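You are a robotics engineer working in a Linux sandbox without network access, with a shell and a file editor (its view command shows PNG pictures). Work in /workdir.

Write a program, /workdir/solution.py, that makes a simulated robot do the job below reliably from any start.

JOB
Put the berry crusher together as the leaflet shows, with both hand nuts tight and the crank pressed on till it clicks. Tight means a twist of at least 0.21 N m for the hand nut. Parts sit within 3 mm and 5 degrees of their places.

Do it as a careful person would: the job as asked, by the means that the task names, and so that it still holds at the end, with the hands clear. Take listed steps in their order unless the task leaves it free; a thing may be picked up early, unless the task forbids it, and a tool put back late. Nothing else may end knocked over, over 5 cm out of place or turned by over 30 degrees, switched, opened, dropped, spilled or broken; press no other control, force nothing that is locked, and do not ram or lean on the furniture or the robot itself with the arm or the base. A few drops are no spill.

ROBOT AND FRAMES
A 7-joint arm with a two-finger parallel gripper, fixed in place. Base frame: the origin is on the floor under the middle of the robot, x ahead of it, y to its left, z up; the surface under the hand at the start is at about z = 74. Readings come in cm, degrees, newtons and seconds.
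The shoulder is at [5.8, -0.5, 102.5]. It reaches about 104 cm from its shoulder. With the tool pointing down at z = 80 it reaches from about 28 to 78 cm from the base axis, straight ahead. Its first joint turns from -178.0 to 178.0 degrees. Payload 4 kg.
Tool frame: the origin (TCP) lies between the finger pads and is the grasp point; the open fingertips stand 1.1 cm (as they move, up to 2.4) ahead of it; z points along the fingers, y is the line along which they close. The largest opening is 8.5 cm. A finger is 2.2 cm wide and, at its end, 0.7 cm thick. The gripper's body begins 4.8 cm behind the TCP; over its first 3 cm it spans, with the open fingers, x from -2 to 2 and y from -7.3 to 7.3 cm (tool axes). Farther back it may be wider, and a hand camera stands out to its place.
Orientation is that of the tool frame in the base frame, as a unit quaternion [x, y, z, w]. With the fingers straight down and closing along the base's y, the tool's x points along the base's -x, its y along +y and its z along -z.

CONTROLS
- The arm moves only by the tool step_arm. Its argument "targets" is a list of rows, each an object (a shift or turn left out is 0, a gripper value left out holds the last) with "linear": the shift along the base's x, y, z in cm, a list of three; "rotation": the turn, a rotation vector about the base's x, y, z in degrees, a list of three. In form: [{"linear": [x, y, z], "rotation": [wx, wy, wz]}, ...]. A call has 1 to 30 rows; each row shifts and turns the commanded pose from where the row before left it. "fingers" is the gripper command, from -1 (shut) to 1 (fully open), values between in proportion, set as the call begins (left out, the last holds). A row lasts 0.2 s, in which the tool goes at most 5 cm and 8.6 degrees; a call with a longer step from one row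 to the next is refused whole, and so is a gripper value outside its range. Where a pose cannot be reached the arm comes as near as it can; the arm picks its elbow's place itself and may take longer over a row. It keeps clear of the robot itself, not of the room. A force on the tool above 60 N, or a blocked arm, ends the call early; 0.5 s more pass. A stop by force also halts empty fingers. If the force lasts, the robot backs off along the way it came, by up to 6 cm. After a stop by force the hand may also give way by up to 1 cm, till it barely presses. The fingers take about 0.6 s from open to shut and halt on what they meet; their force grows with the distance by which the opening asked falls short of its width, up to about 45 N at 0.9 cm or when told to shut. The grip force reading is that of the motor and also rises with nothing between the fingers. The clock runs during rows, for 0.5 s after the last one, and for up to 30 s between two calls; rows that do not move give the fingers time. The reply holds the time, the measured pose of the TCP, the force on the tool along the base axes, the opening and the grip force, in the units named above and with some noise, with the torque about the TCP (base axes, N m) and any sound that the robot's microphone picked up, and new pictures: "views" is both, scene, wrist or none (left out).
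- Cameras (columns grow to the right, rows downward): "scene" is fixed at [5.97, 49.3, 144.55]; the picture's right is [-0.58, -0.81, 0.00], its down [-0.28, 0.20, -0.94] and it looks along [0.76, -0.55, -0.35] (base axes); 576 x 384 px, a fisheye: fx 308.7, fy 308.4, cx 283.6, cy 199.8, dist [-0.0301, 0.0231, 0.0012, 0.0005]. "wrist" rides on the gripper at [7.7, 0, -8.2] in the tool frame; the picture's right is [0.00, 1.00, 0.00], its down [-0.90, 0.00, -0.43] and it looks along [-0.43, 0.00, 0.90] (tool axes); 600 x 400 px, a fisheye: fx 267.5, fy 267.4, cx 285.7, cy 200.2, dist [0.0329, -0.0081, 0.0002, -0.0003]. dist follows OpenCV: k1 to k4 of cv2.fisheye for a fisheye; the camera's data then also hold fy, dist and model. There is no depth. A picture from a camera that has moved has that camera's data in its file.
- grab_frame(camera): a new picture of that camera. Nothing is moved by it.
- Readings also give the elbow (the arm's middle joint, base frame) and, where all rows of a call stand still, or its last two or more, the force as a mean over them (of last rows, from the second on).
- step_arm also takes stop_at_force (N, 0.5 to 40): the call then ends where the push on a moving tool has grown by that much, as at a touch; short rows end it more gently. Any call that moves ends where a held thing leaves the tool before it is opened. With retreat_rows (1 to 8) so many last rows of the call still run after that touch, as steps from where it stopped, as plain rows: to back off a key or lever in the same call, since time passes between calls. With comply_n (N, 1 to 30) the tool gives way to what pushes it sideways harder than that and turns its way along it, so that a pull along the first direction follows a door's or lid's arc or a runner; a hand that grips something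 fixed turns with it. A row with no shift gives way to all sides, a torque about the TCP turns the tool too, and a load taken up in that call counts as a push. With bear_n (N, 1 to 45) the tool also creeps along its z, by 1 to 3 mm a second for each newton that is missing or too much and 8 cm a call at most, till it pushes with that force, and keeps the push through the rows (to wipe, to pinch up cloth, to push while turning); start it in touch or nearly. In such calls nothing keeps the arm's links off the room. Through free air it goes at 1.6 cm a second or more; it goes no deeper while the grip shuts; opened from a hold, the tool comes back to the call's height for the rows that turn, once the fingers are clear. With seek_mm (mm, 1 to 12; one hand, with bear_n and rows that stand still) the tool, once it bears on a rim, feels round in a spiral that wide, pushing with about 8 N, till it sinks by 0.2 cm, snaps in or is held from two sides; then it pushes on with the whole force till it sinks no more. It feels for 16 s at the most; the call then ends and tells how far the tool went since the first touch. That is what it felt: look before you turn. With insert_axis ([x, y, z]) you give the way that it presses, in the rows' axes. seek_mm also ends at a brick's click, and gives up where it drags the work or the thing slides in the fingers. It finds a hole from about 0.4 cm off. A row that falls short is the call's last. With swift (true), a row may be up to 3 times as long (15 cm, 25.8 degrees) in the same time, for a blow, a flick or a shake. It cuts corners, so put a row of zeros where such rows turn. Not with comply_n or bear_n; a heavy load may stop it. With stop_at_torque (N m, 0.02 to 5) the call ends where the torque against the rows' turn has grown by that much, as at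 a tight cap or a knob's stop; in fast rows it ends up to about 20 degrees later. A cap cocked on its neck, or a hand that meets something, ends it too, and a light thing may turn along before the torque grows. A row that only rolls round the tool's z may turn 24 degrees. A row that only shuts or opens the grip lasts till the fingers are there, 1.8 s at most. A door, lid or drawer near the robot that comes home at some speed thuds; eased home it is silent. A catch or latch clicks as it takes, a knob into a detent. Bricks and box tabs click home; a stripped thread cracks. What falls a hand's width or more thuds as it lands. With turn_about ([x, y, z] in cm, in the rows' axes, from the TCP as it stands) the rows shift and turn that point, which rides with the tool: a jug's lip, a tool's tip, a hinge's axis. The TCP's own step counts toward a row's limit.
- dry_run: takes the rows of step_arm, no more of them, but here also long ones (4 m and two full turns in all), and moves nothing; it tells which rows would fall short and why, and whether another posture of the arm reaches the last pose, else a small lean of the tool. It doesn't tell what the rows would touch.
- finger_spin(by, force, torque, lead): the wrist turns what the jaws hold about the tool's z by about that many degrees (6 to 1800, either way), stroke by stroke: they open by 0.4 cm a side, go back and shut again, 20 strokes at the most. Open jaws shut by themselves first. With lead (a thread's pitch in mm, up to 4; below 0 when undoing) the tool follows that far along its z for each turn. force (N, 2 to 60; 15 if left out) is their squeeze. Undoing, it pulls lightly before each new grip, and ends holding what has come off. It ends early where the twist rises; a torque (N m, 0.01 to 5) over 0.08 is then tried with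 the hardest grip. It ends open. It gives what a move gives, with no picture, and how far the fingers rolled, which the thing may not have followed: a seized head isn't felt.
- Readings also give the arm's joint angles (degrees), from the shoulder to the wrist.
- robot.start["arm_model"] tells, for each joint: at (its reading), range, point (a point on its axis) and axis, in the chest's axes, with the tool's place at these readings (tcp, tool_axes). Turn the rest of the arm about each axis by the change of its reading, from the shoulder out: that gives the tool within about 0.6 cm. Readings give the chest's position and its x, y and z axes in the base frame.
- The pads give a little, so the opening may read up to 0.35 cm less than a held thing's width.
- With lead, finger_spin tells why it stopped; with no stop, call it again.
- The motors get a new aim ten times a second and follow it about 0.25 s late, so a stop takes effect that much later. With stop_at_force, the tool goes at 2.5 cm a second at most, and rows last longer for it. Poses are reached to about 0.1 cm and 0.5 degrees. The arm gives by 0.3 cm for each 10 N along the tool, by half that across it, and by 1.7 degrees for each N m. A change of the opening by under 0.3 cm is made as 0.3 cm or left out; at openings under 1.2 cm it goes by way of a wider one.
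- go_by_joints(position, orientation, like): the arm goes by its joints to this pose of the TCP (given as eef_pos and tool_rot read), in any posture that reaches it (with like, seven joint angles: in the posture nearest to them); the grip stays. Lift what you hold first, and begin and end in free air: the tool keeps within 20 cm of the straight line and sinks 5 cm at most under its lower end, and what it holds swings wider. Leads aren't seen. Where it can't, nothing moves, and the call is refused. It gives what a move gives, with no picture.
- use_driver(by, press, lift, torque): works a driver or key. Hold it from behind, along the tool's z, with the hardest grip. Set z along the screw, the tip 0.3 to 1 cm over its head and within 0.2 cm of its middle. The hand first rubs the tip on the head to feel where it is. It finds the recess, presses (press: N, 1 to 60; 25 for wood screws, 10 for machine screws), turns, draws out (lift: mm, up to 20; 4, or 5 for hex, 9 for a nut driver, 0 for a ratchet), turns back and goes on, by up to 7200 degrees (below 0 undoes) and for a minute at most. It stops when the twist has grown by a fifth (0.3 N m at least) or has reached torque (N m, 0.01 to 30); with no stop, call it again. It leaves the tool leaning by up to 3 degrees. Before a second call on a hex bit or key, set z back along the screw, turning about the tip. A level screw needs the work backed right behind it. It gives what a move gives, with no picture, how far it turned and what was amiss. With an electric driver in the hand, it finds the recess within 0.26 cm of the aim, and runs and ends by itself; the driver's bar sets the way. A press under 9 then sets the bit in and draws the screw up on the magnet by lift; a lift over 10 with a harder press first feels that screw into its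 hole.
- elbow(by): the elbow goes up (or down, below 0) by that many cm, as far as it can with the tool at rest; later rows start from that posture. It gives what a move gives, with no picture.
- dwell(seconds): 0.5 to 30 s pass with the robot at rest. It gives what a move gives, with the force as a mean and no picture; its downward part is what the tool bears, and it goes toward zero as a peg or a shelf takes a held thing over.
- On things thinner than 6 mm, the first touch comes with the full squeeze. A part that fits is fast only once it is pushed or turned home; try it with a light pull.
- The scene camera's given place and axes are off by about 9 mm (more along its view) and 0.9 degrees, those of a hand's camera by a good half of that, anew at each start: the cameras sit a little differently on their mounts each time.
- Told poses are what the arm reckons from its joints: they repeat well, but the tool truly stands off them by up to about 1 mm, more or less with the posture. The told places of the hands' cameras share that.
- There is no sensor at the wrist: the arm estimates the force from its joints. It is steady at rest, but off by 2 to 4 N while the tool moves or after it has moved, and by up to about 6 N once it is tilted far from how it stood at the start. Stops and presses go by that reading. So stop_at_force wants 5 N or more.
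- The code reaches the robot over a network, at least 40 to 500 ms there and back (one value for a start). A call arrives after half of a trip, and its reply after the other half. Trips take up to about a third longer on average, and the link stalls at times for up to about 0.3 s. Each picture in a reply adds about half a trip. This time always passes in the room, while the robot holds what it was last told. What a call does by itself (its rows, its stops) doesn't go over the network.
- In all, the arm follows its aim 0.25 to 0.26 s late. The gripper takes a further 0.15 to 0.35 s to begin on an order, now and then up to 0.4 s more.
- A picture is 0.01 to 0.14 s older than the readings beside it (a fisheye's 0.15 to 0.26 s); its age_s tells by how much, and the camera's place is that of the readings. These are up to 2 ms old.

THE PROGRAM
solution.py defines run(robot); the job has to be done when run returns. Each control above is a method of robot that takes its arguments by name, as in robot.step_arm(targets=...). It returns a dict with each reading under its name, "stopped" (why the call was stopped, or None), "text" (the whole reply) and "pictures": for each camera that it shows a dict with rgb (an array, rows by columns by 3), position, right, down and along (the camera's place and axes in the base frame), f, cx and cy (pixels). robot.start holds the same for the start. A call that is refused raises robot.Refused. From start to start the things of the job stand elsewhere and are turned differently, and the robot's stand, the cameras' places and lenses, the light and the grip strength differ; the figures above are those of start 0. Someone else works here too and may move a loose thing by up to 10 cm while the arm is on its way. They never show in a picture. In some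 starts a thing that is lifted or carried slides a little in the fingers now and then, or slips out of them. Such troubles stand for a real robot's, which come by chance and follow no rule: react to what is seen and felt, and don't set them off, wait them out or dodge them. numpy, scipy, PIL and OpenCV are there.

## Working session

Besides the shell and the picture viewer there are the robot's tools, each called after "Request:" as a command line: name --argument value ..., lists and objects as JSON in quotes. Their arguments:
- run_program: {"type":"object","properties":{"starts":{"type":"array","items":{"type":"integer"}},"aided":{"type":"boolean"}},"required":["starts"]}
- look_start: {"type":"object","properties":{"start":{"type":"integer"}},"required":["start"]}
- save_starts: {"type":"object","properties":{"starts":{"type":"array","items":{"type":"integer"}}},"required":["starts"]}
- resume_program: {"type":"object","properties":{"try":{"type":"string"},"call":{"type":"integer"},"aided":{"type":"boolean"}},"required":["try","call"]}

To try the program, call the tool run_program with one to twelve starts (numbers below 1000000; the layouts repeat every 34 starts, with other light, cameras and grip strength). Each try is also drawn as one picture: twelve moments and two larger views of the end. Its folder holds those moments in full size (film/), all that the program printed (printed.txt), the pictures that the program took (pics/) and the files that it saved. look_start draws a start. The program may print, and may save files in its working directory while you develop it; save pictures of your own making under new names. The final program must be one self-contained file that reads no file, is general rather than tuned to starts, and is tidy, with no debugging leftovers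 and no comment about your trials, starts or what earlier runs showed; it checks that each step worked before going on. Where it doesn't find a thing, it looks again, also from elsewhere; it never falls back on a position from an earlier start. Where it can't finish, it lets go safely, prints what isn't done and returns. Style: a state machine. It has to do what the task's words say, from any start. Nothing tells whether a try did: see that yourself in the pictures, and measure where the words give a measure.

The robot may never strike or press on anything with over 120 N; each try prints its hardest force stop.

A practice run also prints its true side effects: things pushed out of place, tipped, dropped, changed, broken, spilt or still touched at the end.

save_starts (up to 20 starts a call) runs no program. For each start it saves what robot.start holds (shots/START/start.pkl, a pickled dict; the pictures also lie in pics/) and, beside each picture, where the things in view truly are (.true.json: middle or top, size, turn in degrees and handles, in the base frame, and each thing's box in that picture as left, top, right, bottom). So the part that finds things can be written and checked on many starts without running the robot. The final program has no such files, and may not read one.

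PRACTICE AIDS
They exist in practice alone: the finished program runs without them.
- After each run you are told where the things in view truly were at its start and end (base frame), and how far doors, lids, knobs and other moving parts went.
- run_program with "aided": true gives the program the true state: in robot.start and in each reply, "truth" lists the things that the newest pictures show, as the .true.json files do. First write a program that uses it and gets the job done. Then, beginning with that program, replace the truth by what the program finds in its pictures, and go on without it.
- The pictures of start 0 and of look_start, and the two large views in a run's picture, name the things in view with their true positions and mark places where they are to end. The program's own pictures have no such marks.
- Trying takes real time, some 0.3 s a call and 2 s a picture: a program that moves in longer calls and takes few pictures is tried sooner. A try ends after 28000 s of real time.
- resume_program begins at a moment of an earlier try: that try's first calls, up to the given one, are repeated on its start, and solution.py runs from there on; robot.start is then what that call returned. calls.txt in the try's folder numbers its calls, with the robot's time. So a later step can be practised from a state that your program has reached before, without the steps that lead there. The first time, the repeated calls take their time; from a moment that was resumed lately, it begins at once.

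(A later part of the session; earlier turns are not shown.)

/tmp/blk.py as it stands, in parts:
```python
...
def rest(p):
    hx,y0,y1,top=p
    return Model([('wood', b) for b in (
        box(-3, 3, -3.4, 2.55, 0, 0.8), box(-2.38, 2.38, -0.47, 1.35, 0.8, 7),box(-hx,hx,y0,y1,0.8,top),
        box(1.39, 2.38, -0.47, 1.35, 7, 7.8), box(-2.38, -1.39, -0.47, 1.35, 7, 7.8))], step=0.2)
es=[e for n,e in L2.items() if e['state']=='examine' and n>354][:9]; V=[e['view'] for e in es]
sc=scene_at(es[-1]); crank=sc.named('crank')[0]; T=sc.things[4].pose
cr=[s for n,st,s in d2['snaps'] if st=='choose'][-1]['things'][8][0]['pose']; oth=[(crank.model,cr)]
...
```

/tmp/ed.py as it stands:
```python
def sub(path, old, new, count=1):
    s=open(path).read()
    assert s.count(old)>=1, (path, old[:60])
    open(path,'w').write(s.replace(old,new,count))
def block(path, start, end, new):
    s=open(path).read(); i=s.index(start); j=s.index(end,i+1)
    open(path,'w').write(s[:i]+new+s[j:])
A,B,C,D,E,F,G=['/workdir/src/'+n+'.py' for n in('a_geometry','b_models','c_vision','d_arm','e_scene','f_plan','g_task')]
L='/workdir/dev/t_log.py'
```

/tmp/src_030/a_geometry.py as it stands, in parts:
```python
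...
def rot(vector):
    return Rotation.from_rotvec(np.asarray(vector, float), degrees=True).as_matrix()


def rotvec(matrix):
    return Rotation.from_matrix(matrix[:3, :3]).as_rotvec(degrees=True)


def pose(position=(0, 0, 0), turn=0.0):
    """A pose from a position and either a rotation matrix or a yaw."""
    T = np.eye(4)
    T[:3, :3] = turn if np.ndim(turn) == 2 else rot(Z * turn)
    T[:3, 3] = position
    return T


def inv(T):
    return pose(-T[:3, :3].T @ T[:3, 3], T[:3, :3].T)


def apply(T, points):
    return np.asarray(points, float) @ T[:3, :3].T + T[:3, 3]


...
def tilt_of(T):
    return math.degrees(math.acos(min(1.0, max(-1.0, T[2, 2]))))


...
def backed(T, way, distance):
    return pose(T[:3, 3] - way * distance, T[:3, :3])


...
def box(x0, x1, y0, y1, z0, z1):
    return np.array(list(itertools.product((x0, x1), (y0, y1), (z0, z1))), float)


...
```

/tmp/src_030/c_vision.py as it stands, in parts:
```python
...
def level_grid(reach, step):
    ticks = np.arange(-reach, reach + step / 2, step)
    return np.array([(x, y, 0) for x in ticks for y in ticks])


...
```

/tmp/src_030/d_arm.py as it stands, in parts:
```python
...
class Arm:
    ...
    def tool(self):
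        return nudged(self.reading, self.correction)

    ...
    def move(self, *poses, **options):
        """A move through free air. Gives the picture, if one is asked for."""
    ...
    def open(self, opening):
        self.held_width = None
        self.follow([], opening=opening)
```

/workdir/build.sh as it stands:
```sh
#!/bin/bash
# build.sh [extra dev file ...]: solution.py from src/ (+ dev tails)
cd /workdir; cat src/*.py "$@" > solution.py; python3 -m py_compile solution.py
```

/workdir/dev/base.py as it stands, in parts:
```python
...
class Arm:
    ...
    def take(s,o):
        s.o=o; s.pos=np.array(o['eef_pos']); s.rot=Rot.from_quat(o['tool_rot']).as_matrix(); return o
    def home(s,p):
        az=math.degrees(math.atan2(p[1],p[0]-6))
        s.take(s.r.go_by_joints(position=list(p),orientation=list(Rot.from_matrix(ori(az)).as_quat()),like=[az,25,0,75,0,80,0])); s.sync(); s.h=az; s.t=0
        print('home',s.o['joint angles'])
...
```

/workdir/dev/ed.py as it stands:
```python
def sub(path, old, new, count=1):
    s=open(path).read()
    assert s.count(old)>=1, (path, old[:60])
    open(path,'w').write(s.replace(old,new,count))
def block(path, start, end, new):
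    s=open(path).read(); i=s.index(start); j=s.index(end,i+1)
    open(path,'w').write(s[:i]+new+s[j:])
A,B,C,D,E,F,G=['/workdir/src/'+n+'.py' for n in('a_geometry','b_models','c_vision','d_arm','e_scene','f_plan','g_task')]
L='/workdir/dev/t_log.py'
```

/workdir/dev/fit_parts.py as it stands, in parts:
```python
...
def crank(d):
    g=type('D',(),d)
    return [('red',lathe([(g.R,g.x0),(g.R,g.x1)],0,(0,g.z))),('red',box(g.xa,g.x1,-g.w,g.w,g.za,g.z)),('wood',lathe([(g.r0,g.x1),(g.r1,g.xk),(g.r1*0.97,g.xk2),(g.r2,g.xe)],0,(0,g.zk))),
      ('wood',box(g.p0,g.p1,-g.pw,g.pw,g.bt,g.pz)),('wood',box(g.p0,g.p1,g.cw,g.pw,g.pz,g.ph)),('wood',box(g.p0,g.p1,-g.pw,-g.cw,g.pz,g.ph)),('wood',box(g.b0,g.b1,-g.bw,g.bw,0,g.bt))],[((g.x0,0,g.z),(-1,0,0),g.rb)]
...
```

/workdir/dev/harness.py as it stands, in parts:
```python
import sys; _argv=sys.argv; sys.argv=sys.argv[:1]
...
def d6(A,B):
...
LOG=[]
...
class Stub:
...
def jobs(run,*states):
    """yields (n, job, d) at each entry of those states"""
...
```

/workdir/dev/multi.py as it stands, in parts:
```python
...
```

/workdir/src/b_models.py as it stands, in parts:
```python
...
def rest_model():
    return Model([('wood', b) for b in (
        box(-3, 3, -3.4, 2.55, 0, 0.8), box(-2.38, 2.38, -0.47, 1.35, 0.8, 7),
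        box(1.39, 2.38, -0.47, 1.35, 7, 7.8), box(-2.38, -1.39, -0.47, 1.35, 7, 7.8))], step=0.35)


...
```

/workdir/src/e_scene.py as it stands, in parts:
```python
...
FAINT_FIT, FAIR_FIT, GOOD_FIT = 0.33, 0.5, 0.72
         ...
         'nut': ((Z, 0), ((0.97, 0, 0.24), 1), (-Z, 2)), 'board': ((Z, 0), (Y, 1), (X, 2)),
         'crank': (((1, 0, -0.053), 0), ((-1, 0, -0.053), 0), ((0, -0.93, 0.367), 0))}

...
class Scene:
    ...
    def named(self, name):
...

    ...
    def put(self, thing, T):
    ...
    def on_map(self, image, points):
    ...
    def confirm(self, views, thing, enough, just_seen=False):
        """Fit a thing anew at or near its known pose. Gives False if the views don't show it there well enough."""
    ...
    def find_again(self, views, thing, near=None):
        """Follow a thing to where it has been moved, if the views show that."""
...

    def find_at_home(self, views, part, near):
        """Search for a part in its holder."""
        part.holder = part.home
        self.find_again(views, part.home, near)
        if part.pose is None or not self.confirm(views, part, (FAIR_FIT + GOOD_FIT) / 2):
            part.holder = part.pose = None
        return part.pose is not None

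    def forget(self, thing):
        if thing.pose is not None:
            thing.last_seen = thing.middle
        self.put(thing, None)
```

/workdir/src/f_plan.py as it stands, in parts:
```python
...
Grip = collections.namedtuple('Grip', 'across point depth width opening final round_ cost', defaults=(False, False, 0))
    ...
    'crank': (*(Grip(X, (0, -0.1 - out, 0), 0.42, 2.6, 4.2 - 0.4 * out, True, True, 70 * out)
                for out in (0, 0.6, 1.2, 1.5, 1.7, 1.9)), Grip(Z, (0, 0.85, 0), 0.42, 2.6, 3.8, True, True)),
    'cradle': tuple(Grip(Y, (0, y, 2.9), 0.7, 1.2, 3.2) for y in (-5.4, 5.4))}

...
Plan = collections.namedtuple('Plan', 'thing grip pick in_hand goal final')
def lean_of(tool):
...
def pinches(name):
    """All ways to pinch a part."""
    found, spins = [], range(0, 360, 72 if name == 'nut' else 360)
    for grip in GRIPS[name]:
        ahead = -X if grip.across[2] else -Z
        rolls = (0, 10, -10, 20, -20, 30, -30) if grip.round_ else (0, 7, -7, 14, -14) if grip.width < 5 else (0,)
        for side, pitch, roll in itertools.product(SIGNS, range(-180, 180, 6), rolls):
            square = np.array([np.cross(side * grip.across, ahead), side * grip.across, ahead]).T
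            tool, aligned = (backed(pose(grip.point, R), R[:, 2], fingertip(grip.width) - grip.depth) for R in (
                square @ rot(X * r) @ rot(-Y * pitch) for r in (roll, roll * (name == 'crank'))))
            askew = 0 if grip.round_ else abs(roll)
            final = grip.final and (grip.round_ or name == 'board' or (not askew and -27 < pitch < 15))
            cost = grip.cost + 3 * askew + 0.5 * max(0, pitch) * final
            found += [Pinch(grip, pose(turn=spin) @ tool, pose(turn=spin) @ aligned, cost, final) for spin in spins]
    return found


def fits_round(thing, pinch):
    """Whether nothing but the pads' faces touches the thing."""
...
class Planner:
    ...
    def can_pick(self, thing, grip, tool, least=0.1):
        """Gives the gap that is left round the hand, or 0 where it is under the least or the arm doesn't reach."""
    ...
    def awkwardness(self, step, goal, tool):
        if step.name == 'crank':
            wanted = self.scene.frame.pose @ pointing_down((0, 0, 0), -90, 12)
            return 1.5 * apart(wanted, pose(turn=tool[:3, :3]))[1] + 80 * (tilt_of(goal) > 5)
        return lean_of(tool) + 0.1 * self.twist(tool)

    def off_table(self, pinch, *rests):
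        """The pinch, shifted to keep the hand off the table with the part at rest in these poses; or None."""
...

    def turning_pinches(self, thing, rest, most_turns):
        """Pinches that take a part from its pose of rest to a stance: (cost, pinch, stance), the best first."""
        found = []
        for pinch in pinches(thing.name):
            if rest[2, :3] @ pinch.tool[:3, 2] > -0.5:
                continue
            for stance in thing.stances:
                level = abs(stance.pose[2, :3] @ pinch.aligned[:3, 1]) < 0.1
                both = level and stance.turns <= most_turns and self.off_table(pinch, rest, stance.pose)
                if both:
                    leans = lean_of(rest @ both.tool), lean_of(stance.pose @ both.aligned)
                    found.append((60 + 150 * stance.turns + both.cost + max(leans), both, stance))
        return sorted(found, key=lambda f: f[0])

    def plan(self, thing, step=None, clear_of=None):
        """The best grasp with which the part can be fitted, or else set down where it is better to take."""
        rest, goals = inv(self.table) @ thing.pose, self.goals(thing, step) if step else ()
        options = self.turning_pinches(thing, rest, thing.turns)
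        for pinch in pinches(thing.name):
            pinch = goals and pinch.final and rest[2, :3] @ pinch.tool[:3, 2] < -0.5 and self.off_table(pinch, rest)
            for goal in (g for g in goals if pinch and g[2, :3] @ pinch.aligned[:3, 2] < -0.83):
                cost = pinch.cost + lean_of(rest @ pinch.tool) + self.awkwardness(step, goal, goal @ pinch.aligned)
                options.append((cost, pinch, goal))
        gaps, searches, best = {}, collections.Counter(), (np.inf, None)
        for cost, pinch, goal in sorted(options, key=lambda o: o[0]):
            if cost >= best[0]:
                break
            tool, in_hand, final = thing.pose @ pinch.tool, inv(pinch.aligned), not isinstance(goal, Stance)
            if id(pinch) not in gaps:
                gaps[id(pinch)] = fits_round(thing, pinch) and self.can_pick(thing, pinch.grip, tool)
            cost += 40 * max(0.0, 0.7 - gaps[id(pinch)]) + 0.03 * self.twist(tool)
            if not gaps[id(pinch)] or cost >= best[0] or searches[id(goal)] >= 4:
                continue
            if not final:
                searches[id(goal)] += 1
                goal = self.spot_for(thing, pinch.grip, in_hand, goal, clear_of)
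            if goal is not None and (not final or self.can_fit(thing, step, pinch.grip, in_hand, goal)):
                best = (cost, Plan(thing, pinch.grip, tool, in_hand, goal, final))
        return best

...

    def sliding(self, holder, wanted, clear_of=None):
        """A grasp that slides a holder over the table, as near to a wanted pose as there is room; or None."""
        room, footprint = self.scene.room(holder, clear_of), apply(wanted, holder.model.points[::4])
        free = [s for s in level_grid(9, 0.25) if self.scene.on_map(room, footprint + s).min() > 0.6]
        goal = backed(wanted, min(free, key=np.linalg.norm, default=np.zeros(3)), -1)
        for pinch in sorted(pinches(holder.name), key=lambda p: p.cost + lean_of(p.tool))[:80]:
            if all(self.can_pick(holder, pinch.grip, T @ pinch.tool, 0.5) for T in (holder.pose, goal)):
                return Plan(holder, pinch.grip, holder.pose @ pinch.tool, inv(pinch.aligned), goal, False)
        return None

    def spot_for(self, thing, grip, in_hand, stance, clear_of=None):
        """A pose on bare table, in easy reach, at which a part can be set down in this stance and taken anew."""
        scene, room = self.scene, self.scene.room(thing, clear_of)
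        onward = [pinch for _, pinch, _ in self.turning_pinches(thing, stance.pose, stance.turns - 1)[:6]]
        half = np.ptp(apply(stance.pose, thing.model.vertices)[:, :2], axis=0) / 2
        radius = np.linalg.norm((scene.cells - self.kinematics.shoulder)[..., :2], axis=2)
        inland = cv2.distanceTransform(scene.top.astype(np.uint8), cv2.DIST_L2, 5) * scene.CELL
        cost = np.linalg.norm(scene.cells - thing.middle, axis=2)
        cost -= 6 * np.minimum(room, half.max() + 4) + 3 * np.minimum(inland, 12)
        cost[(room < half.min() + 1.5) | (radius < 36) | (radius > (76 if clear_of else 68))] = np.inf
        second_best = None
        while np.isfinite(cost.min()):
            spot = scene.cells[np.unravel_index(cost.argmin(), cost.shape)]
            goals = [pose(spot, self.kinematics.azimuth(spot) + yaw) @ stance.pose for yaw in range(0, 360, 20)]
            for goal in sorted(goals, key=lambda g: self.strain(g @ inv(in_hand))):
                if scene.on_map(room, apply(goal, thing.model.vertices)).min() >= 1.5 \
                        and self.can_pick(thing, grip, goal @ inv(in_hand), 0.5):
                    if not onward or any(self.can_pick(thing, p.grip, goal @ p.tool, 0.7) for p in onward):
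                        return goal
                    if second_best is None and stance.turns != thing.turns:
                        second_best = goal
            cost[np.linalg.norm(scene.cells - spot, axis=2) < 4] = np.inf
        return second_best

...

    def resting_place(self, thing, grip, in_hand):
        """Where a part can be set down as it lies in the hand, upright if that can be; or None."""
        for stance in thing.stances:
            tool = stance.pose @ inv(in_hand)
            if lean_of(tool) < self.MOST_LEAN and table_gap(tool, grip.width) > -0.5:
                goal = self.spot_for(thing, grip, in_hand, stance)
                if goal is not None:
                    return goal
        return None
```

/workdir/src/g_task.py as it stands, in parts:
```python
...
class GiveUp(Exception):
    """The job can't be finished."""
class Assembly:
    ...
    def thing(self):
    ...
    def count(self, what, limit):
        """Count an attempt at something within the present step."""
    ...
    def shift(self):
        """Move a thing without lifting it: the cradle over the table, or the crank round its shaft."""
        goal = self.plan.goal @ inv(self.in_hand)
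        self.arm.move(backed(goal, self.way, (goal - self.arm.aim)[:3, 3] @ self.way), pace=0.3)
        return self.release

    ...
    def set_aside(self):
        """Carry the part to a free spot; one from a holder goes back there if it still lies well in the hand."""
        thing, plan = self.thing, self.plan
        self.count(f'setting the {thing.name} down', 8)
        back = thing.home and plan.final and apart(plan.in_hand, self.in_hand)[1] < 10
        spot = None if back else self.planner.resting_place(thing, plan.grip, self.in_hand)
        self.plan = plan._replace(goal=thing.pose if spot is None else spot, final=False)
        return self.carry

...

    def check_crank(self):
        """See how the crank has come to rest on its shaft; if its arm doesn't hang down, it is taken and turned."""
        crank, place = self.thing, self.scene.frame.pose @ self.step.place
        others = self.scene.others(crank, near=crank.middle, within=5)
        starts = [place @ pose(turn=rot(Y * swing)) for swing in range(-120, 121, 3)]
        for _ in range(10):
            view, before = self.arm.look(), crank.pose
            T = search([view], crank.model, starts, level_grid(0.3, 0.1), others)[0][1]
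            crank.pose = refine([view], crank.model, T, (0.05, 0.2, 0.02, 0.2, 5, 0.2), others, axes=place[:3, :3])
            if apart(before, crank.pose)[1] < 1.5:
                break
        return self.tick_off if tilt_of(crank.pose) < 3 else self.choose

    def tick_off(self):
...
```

View /tmp/a.png

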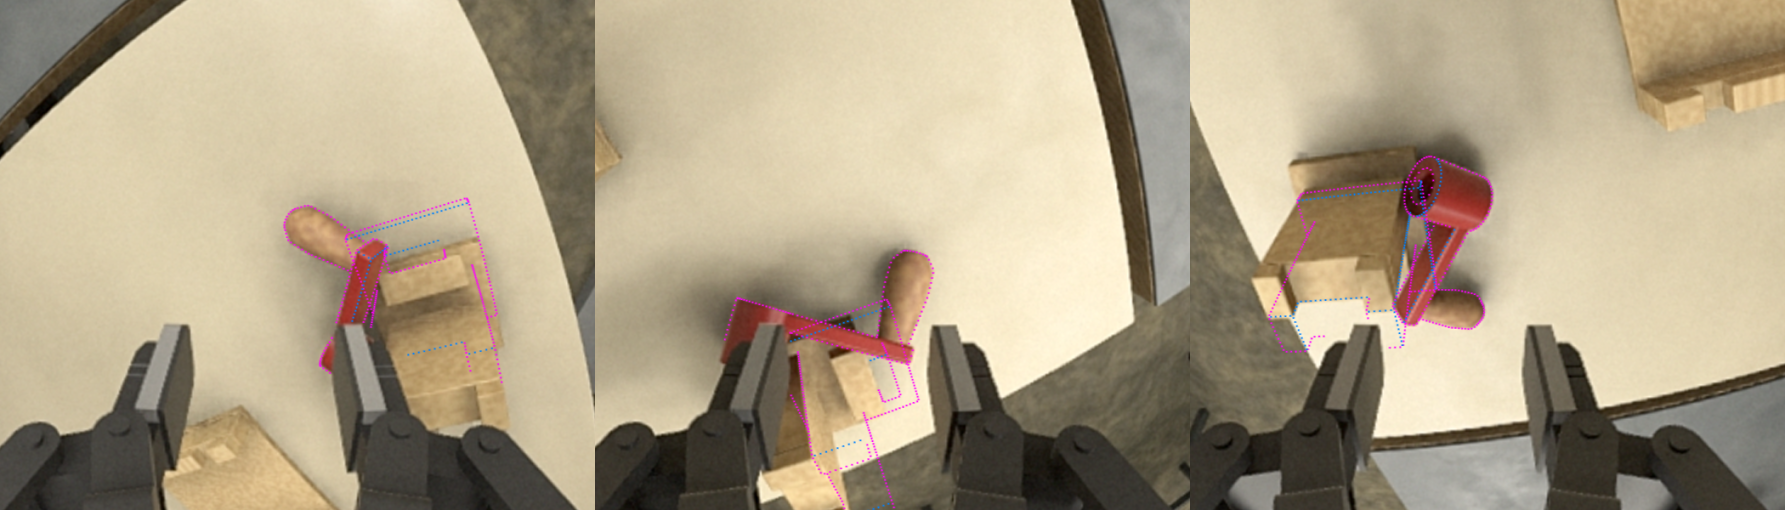

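```bash
cd /workdir && sed -i "s/T=sc.things\[4\].pose$/T=[s for n,st,s in d2['snaps'] if st=='choose'][0]['things'][4][0]['pose']/" /tmp/blk.py && python3 /tmp/blk.py
```

```text
[ 1.98 -3.33 -1.75  1.78] 5.0776180364900325
```

View /tmp/a.png

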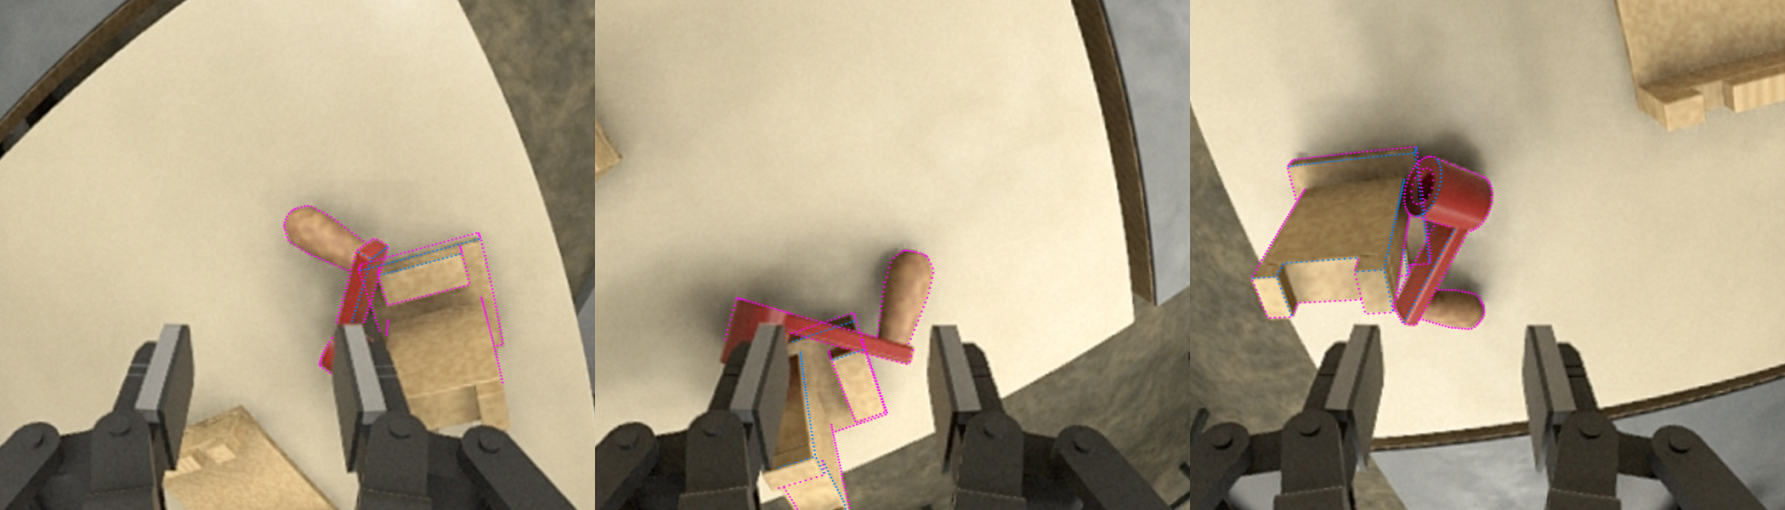

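```bash
cd /workdir && python3 - <<'E'
exec(open('/workdir/dev/ed.py').read())
sub(B,"box(-2.38, 2.38, -0.47, 1.35, 0.8, 7),\n","box(-2.38, 2.38, -0.47, 1.35, 0.8, 7), box(-2, 2, -3.35, -1.75, 0.8, 1.8),\n")
block(E,"    def find_at_home(","    def forget(",'''    def find_at_home(self, views, part, near):
        """Search for a part in its holder, which may have been moved with it."""
        known, part.holder = part.home.pose, part.home
        self.find_again(views, part.home, near)
        if part.pose is None or not self.confirm(views, part, (FAIR_FIT + GOOD_FIT) / 2):
            part.holder = part.pose = None
            self.put(part.home, known)
        return part.pose is not None

''')
sub(F,"""                for out in (0, 0.6, 1.2, 1.5, 1.7, 1.9)), Grip(Z, (0, 0.85, 0), 0.42, 2.6, 3.8, True, True)),
""","""                for out in (0, 0.6, 1.2, 1.5, 1.7, 1.9)), Grip(Z, (0, 0.85, 0), 0.42, 2.6, 3.8, True, True),
              Grip(Y, (0, 0, 0), 0.6, 2.8, 4.2), Grip(Y, (0, -1.02, -3.1), 0.6, 0.75, 2.2),
              Grip(X, (0, -1.02, -3.1), 0.6, 1.47, 3.0),
              *(Grip(across, (0, -4.2, -5.7), 0.7, 2.0, 3.4, False, True, 30) for across in (X, Z))),
""")
sub(F,"for r in (roll, roll * (name == 'crank'))))","for r in (roll, roll * (grip.round_ and name == 'crank'))))")
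block(F,"    def turning_pinches(","        gaps, searches, best =",'''    def options(self, thing, rest, step, most_turns):
        """Ways to take a part from a pose of rest to its place or a stance: (cost, pinch, goal), the best first."""
        goals, found = self.goals(thing, step) if step else (), []
        for pinch in pinches(thing.name):
            if rest[2, :3] @ pinch.tool[:3, 2] > -0.5:
                continue
            for stance in thing.stances:
                level = abs(stance.pose[2, :3] @ pinch.aligned[:3, 1]) < 0.1
                both = level and stance.turns <= most_turns and self.off_table(pinch, rest, stance.pose)
                if both:
                    leans = lean_of(rest @ both.tool), lean_of(stance.pose @ both.aligned)
                    found.append((60 + 150 * stance.turns + both.cost + max(leans), both, stance))
            pinch = goals and pinch.final and self.off_table(pinch, rest)
            for goal in (g for g in goals if pinch and g[2, :3] @ pinch.aligned[:3, 2] < -0.83):
                cost = pinch.cost + lean_of(rest @ pinch.tool) + self.awkwardness(step, goal, goal @ pinch.aligned)
                found.append((cost, pinch, goal))
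        return sorted(found, key=lambda option: option[0])

    def plan(self, thing, step=None, clear_of=None):
        """The best grasp with which the part can be fitted, or else set down where it is better to take."""
''')
sub(F,"for cost, pinch, goal in sorted(options, key=lambda o: o[0]):","for cost, pinch, goal in self.options(thing, inv(self.table) @ thing.pose, step, thing.turns):")
sub(F,"goal = self.spot_for(thing, pinch.grip, in_hand, goal, clear_of)","goal = self.spot_for(thing, pinch.grip, in_hand, goal, step, clear_of)")
sub(F,"def spot_for(self, thing, grip, in_hand, stance, clear_of=None):","def spot_for(self, thing, grip, in_hand, stance, step, clear_of=None):")
sub(F,"        onward = [pinch for _, pinch, _ in self.turning_pinches(thing, stance.pose, stance.turns - 1)[:6]]\n",
"        onward = list({id(p): p for _, p, _ in self.options(thing, stance.pose, step, stance.turns - 1)}.values())[:6]\n")
sub(F,"if second_best is None and stance.turns != thing.turns:","if second_best is None and (stance.turns != thing.turns or not stance.turns):")
sub(F,"def resting_place(self, thing, grip, in_hand):","def resting_place(self, thing, grip, in_hand, step):")
sub(F,"goal = self.spot_for(thing, grip, in_hand, stance)","goal = self.spot_for(thing, grip, in_hand, stance, step)")
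sub(G,"self.planner.resting_place(thing, plan.grip, self.in_hand)","self.planner.resting_place(thing, plan.grip, self.in_hand, self.step)")
E
./build.sh && cat > /tmp/t148.py <<'E'
exec(open('/workdir/dev/harness.py').read())
R=None
for n,job,d in jobs('031_start148','choose'):
    if n<20: R=job.scene.things[4].pose
    if n!=363: continue
    job.scene.things[4].pose=R; th=job.scene.named('crank')[0]
    for k in range(4):
        t0=time.process_time(); c,p=job.planner.plan(th,job.step)
        if p is None: print('none'); break
        print(round(c),p.grip,'final',p.final,'lean %.0f/%.0f'%(lean_of(p.pick),lean_of(p.goal@inv(p.in_hand))),'up',p.goal[2,:3].round(2),p.goal[:3,3].round(),'%.1fs'%(time.process_time()-t0))
        if p.final: break
        th.pose=p.goal
E
python3 /tmp/t148.py; python3 dev/chain.py crank; python3 /tmp/reg.py 030_start136 030_start143 030_start148 030_start152 026_start27 026_start33 028_start106 2>&1 | tail -20
```

```text
127 Grip(across=array([0., 0., 1.]), point=(0, -4.2, -5.7), depth=0.7, width=2.0, opening=3.4, final=False, round_=True, cost=30) final False lean 16/36 up [-1.    0.   -0.05] [ 46. -53.  75.] 2.4s
64 Grip(across=array([0., 1., 0.]), point=(0, 0, 0), depth=0.6, width=2.8, opening=4.2, final=False, round_=False, cost=0) final False lean 3/3 up [-1.    0.   -0.05] [ 46. -55.  75.] 0.4s
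63 Grip(across=array([0., 1., 0.]), point=(0, -1.02, -3.1), depth=0.6, width=0.75, opening=2.2, final=False, round_=False, cost=0) final False lean 3/3 up [-1.    0.   -0.05] [ 46. -55.  75.] 0.3s
63 Grip(across=array([0., 1., 0.]), point=(0, -1.02, -3.1), depth=0.6, width=0.75, opening=2.2, final=False, round_=False, cost=0) final False lean 3/3 up [-1.    0.   -0.05] [ 46. -55.  75.] 0.3s
start47 crank [1 0 0] r64: 3/3 3/3 3/3 3/3 3/3 3/3 LOOP (5s) | [-1  0  0] r65: 3/3 3/3 3/3 3/3 3/3 3/3 LOOP (3s) | [ 0 -1  0] r63: 5/5 2/2 2/2 2/2 2/2 2/2 LOOP (7s)
start5 crank [1 0 0] r80: 15/15 3/3 3/3 3/3 3/3 3/3 LOOP (2s) | [-1  0  0] r77: 12/12 3/3 3/3 3/3 3/3 3/3 LOOP (3s) | [ 0 -1  0] r74: 8/8 2/2 2/2 2/2 2/2 2/2 LOOP (6s)
030_start136 2.5s ['WAY [-1.25 -2.25] lean 0 (0.6s)'] ['[-0.05 -0.   -0.01] [ 0.1 -0.3 -0. ]']
030_start143 5.0s [] ['[ 0.05 -0.05 -0.01] [ 0.1  0.  -0. ]']
030_start148 9.9s [] []
030_start152 3.2s [] ['[ 0.03  0.06 -0.01] [ 0.1  0.7 -0. ]']
026_start27 6.0s [] ['[-0.06  0.07 -0.01] [0.1 0.1 0. ]']
026_start33 2.7s [] ['[-0.03 -0.1  -0.  ] [ 0.  -0.4 -0. ]']
028_start106 4.6s ['#350 crank [ 6.9 12. ]'] ['[-0.08 -0.01 -0.01] [ 0. -0. -0.]']
```

```bash
cd /workdir && python3 - <<'E'
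exec(open('/workdir/dev/ed.py').read())
sub(F,"+ 80 * (tilt_of(goal) > 5)","+ 20 * (tilt_of(goal) > 5)")
sub(F,"""        goals, found = self.goals(thing, step) if step else (), []
""","""        goals, detour, found = self.goals(thing, step) if step else (), 160 if thing.holder else 60, []
""")
sub(F,"found.append((60 + 150","found.append((detour + 150")
sub(F,"Grip(Y, (0, y, 2.9), 0.7, 1.2, 3.2) for","Grip(Y, (0, y, 2.9), 0.7, 1.2, 3.2, True) for")
block(F,"    def sliding(","    def spot_for(",'''    def shifting(self, thing, goal):
        """A grasp with which a thing can be moved to a goal nearby without lifting it; or None."""
        def cost(pinch):
            return pinch.cost + max(lean_of(T @ pinch.tool) for T in (thing.pose, goal))

        for pinch in sorted((p for p in pinches(thing.name) if p.final), key=cost)[:200]:
            if fits_round(thing, pinch) and all(self.can_pick(thing, pinch.grip, T @ pinch.tool, 0.3)
                                                for T in (thing.pose, goal)):
                return Plan(thing, pinch.grip, thing.pose @ pinch.tool, inv(pinch.aligned), goal, False)
        return None

    def sliding(self, holder, wanted, clear_of=None):
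        """A grasp that slides a holder over the table, as near to a wanted pose as there is room; or None."""
        room, footprint = self.scene.room(holder, clear_of), apply(wanted, holder.model.points[::4])
        free = [s for s in level_grid(9, 0.25) if self.scene.on_map(room, footprint + s).min() > 0.6]
        return self.shifting(holder, backed(wanted, min(free, key=np.linalg.norm), -1)) if free else None

''')
sub(G,'''        goal = self.plan.goal @ inv(self.in_hand)
        self.arm.move(backed(goal, self.way, (goal - self.arm.aim)[:3, 3] @ self.way), pace=0.3)
''','''        self.arm.move(self.plan.goal @ inv(self.thing.pose) @ self.arm.aim, pace=0.3)
''')
sub(G,'''        return self.tick_off if tilt_of(crank.pose) < 3 else self.choose
''','''        swing = rotvec(inv(place) @ crank.pose)[1]
        if abs(swing) < 3:
            return self.tick_off
        self.count('turning the crank down', 6)
        goals = (crank.pose @ pose(turn=rot(-Y * np.clip(swing, -most, most))) for most in (45, 20))
        self.plan = next(filter(None, (self.planner.shifting(crank, goal) for goal in goals)), None)
        if not self.plan:
            raise GiveUp('the crank is on, but there is no room to turn its arm down')
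        return self.inspect
''')
sub(G,'''    def check_crank(self):
        """See how the crank has come to rest on its shaft; if its arm doesn't hang down, it is taken and turned."""
''','''    def check_crank(self):
        """See how the crank has come to rest on its shaft; if its arm doesn't hang down, it is to be turned."""
''')
E
./build.sh; python3 /tmp/t148.py; python3 dev/chain.py crank; python3 dev/chain.py crank 1;  python3 /tmp/reg.py 030_start139 030_start143  026_start29 027_start29 028_start106 2>&1 | tail -20
```

```text
127 Grip(across=array([0., 0., 1.]), point=(0, -4.2, -5.7), depth=0.7, width=2.0, opening=3.4, final=False, round_=True, cost=30) final False lean 16/36 up [-1.    0.   -0.05] [ 46. -53.  75.] 2.3s
37 Grip(across=array([0., 0., 1.]), point=(0, 0.85, 0), depth=0.42, width=2.6, opening=3.8, final=True, round_=True, cost=0) final True lean 7/6 up [-1.  0. -0.] [ 52. -33.  84.] 0.1s
start47 crank [1 0 0] r64: 3/0 (1s) | [-1  0  0] r65: 12/12 (0s) | [ 0 -1  0] r63: 5/5 2/2 2/2 2/2 2/2 2/2 LOOP (5s)
start5 crank [1 0 0] r80: 15/15 12/12 (0s) | [-1  0  0] r77: 12/12 14/16 (1s) | [ 0 -1  0] r74: 8/8 2/2 2/2 2/2 2/2 2/2 LOOP (5s)
start47 crank [1 0 0] r49: 12/12 (2s) | [-1  0  0] r64: 12/12 (0s) | [ 0 -1  0] r65: 50/18 (1s)
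start5 crank [1 0 0] r73: 12/12 12/12 (1s) | [-1  0  0] r66: 3/0 (0s) | [ 0 -1  0] r70: 4/4 2/2 2/2 2/2 2/2 2/2 LOOP (4s)
030_start139 2.3s ['WAY [-0.75 -5.5 ] lean 0 (0.6s)'] []
030_start143 4.8s [] ['[ 0.05 -0.05 -0.01] [ 0.1  0.  -0. ]']
026_start29 0.7s [] []
027_start29 1.1s [] ['[-0.02  0.06 -0.01] [ 0.1 -0.2  0. ]']
028_start106 5.1s [] ['[-0.08 -0.01 -0.01] [ 0. -0. -0.]']
```

```bash
cd /workdir && python3 - <<'E'
exec(open('/workdir/dev/ed.py').read())
sub(E,"((0, -0.93, 0.367), 0))}","((0, -0.93, 0.367), 1))}")
E
./build.sh; python3 dev/chain.py crank; python3 dev/chain.py crank 1; ./build.sh dev/t_log.py
```

```text
start47 crank [1 0 0] r64: 3/0 (2s) | [-1  0  0] r65: 12/12 (0s) | [ 0 -1  0] r63: 5/5 50/18 (2s)
start5 crank [1 0 0] r80: 15/15 12/12 (0s) | [-1  0  0] r77: 12/12 14/16 (1s) | [ 0 -1  0] r74: 8/8 51/20 (1s)
start47 crank [1 0 0] r49: 12/12 (2s) | [-1  0  0] r64: 12/12 (0s) | [ 0 -1  0] r65: 50/18 (1s)
start5 crank [1 0 0] r73: 12/12 12/12 (1s) | [-1  0  0] r66: 3/0 (0s) | [ 0 -1  0] r70: 46/48 12/12 (1s)
```

Request:
resume_program --try "030_start148" --call 354

```text
start 148: the program ran to its end; ended at 1570 s after 57 calls; force stops 0; side effects: none; picture: runs/034_start148/film.png
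truly, at the start (base frame, cm): brass bearing middle [55.3, 9.9, 75.7], turned 130.0 degrees; brass bearing middle [48.9, -36.6, 75.7], turned 7.0 degrees; brass bearing middle [41.1, -11.3, 75.7], turned -9.0 degrees; brass bearing middle [58.5, 0.9, 75.7], turned 117.0 degrees; splash board middle [52.2, 24.6, 77.6], turned 24.0 degrees; splash board middle [54.0, 20.6, 77.6], turned 24.0 degrees; long drive roller middle [61.4, -54.7, 77.2], turned 9.0 degrees; black idle roller middle [53.7, -54.9, 77.2], turned 9.0 degrees; keeper bar middle [66.3, -32.6, 74.9], turned -31.0 degrees; keeper bar middle [67.1, -13.9, 74.9], turned -162.0 degrees; red hopper middle [42.3, 1.7, 77.6], turned 4.0 degrees; hand nut middle [40.7, -42.5, 75.3], turned 94.0 degrees; hand nut middle [72.7, 13.3, 75.3], turned 144.0 degrees; red crank middle [38.7, -66.1, 79.6], turned -95.0 degrees; board stand middle [53.1, 22.6, 75.2], turned -66.0 degrees
truly, at the end (base frame, cm): brass bearing middle [56.4, -28.3, 83.5], turned 90.0 degrees; brass bearing middle [51.7, -28.3, 83.5], turned 90.0 degrees; splash board middle [59.5, -23.1, 82.4], turned -90.0 degrees; splash board middle [48.5, -23.1, 82.4], turned 90.0 degrees; long drive roller middle [51.7, -23.9, 83.5], turned 0.0 degrees; black idle roller middle [56.4, -23.0, 83.5], turned 0.0 degrees; keeper bar middle [54.1, -28.3, 85.2], turned 90.0 degrees; red hopper middle [54.1, -23.0, 88.8], turned 90.0 degrees; hand nut middle [54.0, -28.2, 87.5], turned 106.0 degrees; red crank middle [51.7, -34.7, 80.8], turned 118.0 degrees; roller cradle middle [57.5, -54.3, 75.8], turned -81.0 degrees; leaflet middle [83.9, -27.3, 87.3], turned -97.0 degrees; crank rest middle [38.7, -63.9, 77.9], turned -95.0 degrees
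The berry crusher is put together.
left 0 cpu 44 look_for#354(crank) withdraw#381(crank) look_for#383(crank)
```

```bash
cd /workdir; dev/lg 034_start148 354; python3 dev/multi.py 034_148:368 034_148:371 034_148:379 034_148:381 034_148:400 034_148:411 -o
```

```text
> look_for #354 t=1374 crank
 found (array([ 42.9 , -66.74, 75.37]), array([-1. , 0. , -0.05]), -132) last [ 38.62 -66.11 83.48] cpu 4.3
> examine #357 t=1384 crank
 found (array([ 42.8 , -66.68, 75.67]), array([-0.89, 0.4 , -0.2 ]), 165) last [ 38.62 -66.11 83.48] cpu 15.5
> choose #362 t=1411 crank
 at [ 42.8 -66.68 75.67] final False up [-0.89 0.4 -0.2 ] -> [-1. 0. -0.05] at [ 46.09 -52.92 75.24] lean 17/36 cpu 3.0
 q 0.97 [ 42.78 -66.72 75.67] 165.2
 #368 {fingers: -1.0} 1 z 77.03 F [-0.01, 1.03, -1.04] Tz -0.07 w 2.02 g 36.5 |
 gripped [ 0.02 -0.02 -0.05] [ 0. -0. -0.] w 2.02 [0.96 0.78 0.28]
 hold slid False [ 0. -0. -0.] [-0. 0. 0.] [0.91 0.94 0.28] was 0.91
> set_down #372 t=1455 crank
 #373 {saf: 7} 8 z 76.71 F [-0.3, 0.6, 1.6] Tz 0.2 w 2.02 g 37.2 | stopped in row 8: forceg
 left -0.18 off [-0.04 0. 0.19] [ 0.3 -0.2 0. ]
> choose #375 t=1461 crank
 at [ 42.95 -54.12 75.39] final True lean 7/6 cpu 0.2
 q 0.84 [ 43.13 -54.03 75.39] 166.9
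 #381 {fingers: -1.0} 1 z 77.17 F [-1.08, 1.01, 1.02] Tz 0.09 w 2.59 g 36.4 |
> withdraw #381 t=1474 crank
> look_for #383 t=1478 crank
 found (array([ 43.18, -54.18, 75.39]), array([-1. , 0. , -0.05]), 167) last [ 43.13 -54.03 75.39] cpu 2.1
> examine #385 t=1487 crank
 found (array([ 43.15, -54.19, 75.24]), array([-1. , 0. , 0.06]), -12) last [ 43.13 -54.03 75.39] cpu 13.5
> choose #392 t=1516 crank
 at [ 43.15 -54.19 75.24] final True lean 13/12 cpu 0.1
 q 0.97 [ 43.1 -54.28 75.24] -11.9
 #399 {fingers: -1.0} 1 z 77.31 F [-1.11, 1.34, -0.63] Tz -0.12 w 2.59 g 36.8 |
 gripped [-0.12 -0.01 -0. ] [0. 0. 0.1] w 2.59 [0.9 0.96 0.92]
 hold slid False [-0. -0. -0.] [-0. -0. -0.] [0.95 0.93 0.92] was 0.95
 frame_here [-0. 0.09 0.01] [ 0. -0. -0.1] off [ 0.05 -0.01 0.02] [ 0.1 -0.1 -0.1]
 #403 {saf: 16} 12 z 85.52 F [-0.5, -0.3, 0.0] Tz -0.15 w 2.59 g 36.6 |
 left 0.47 off [ 0.46 -0.01 -0.07] [ 0.1 -0. -0. ]
> press #403 t=1557 crank
 #404 {saf: 40} 12 z 85.57 F [1.5, -17.3, -2.7] Tz -0.2 w 2.59 g 37.2 | heard: snap
 left -0.07 off [-0.07 0.06 0.03] [0.1 1.5 0.4]
> check_crank #407 t=1564 crank
 swing [-0.01 0.04 -0.01] [0.1 0.1 0. ] q 0.96
> tick_off #409 t=1567 crank
> choose #409 t=1567
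> put_cradle_back #409 t=1567
 cradle [ 51.56 -34.82 80.91] by [ 0.01 -0.04 0.01 -0.17 89.92 0.14]
> finish #409 t=1567
```

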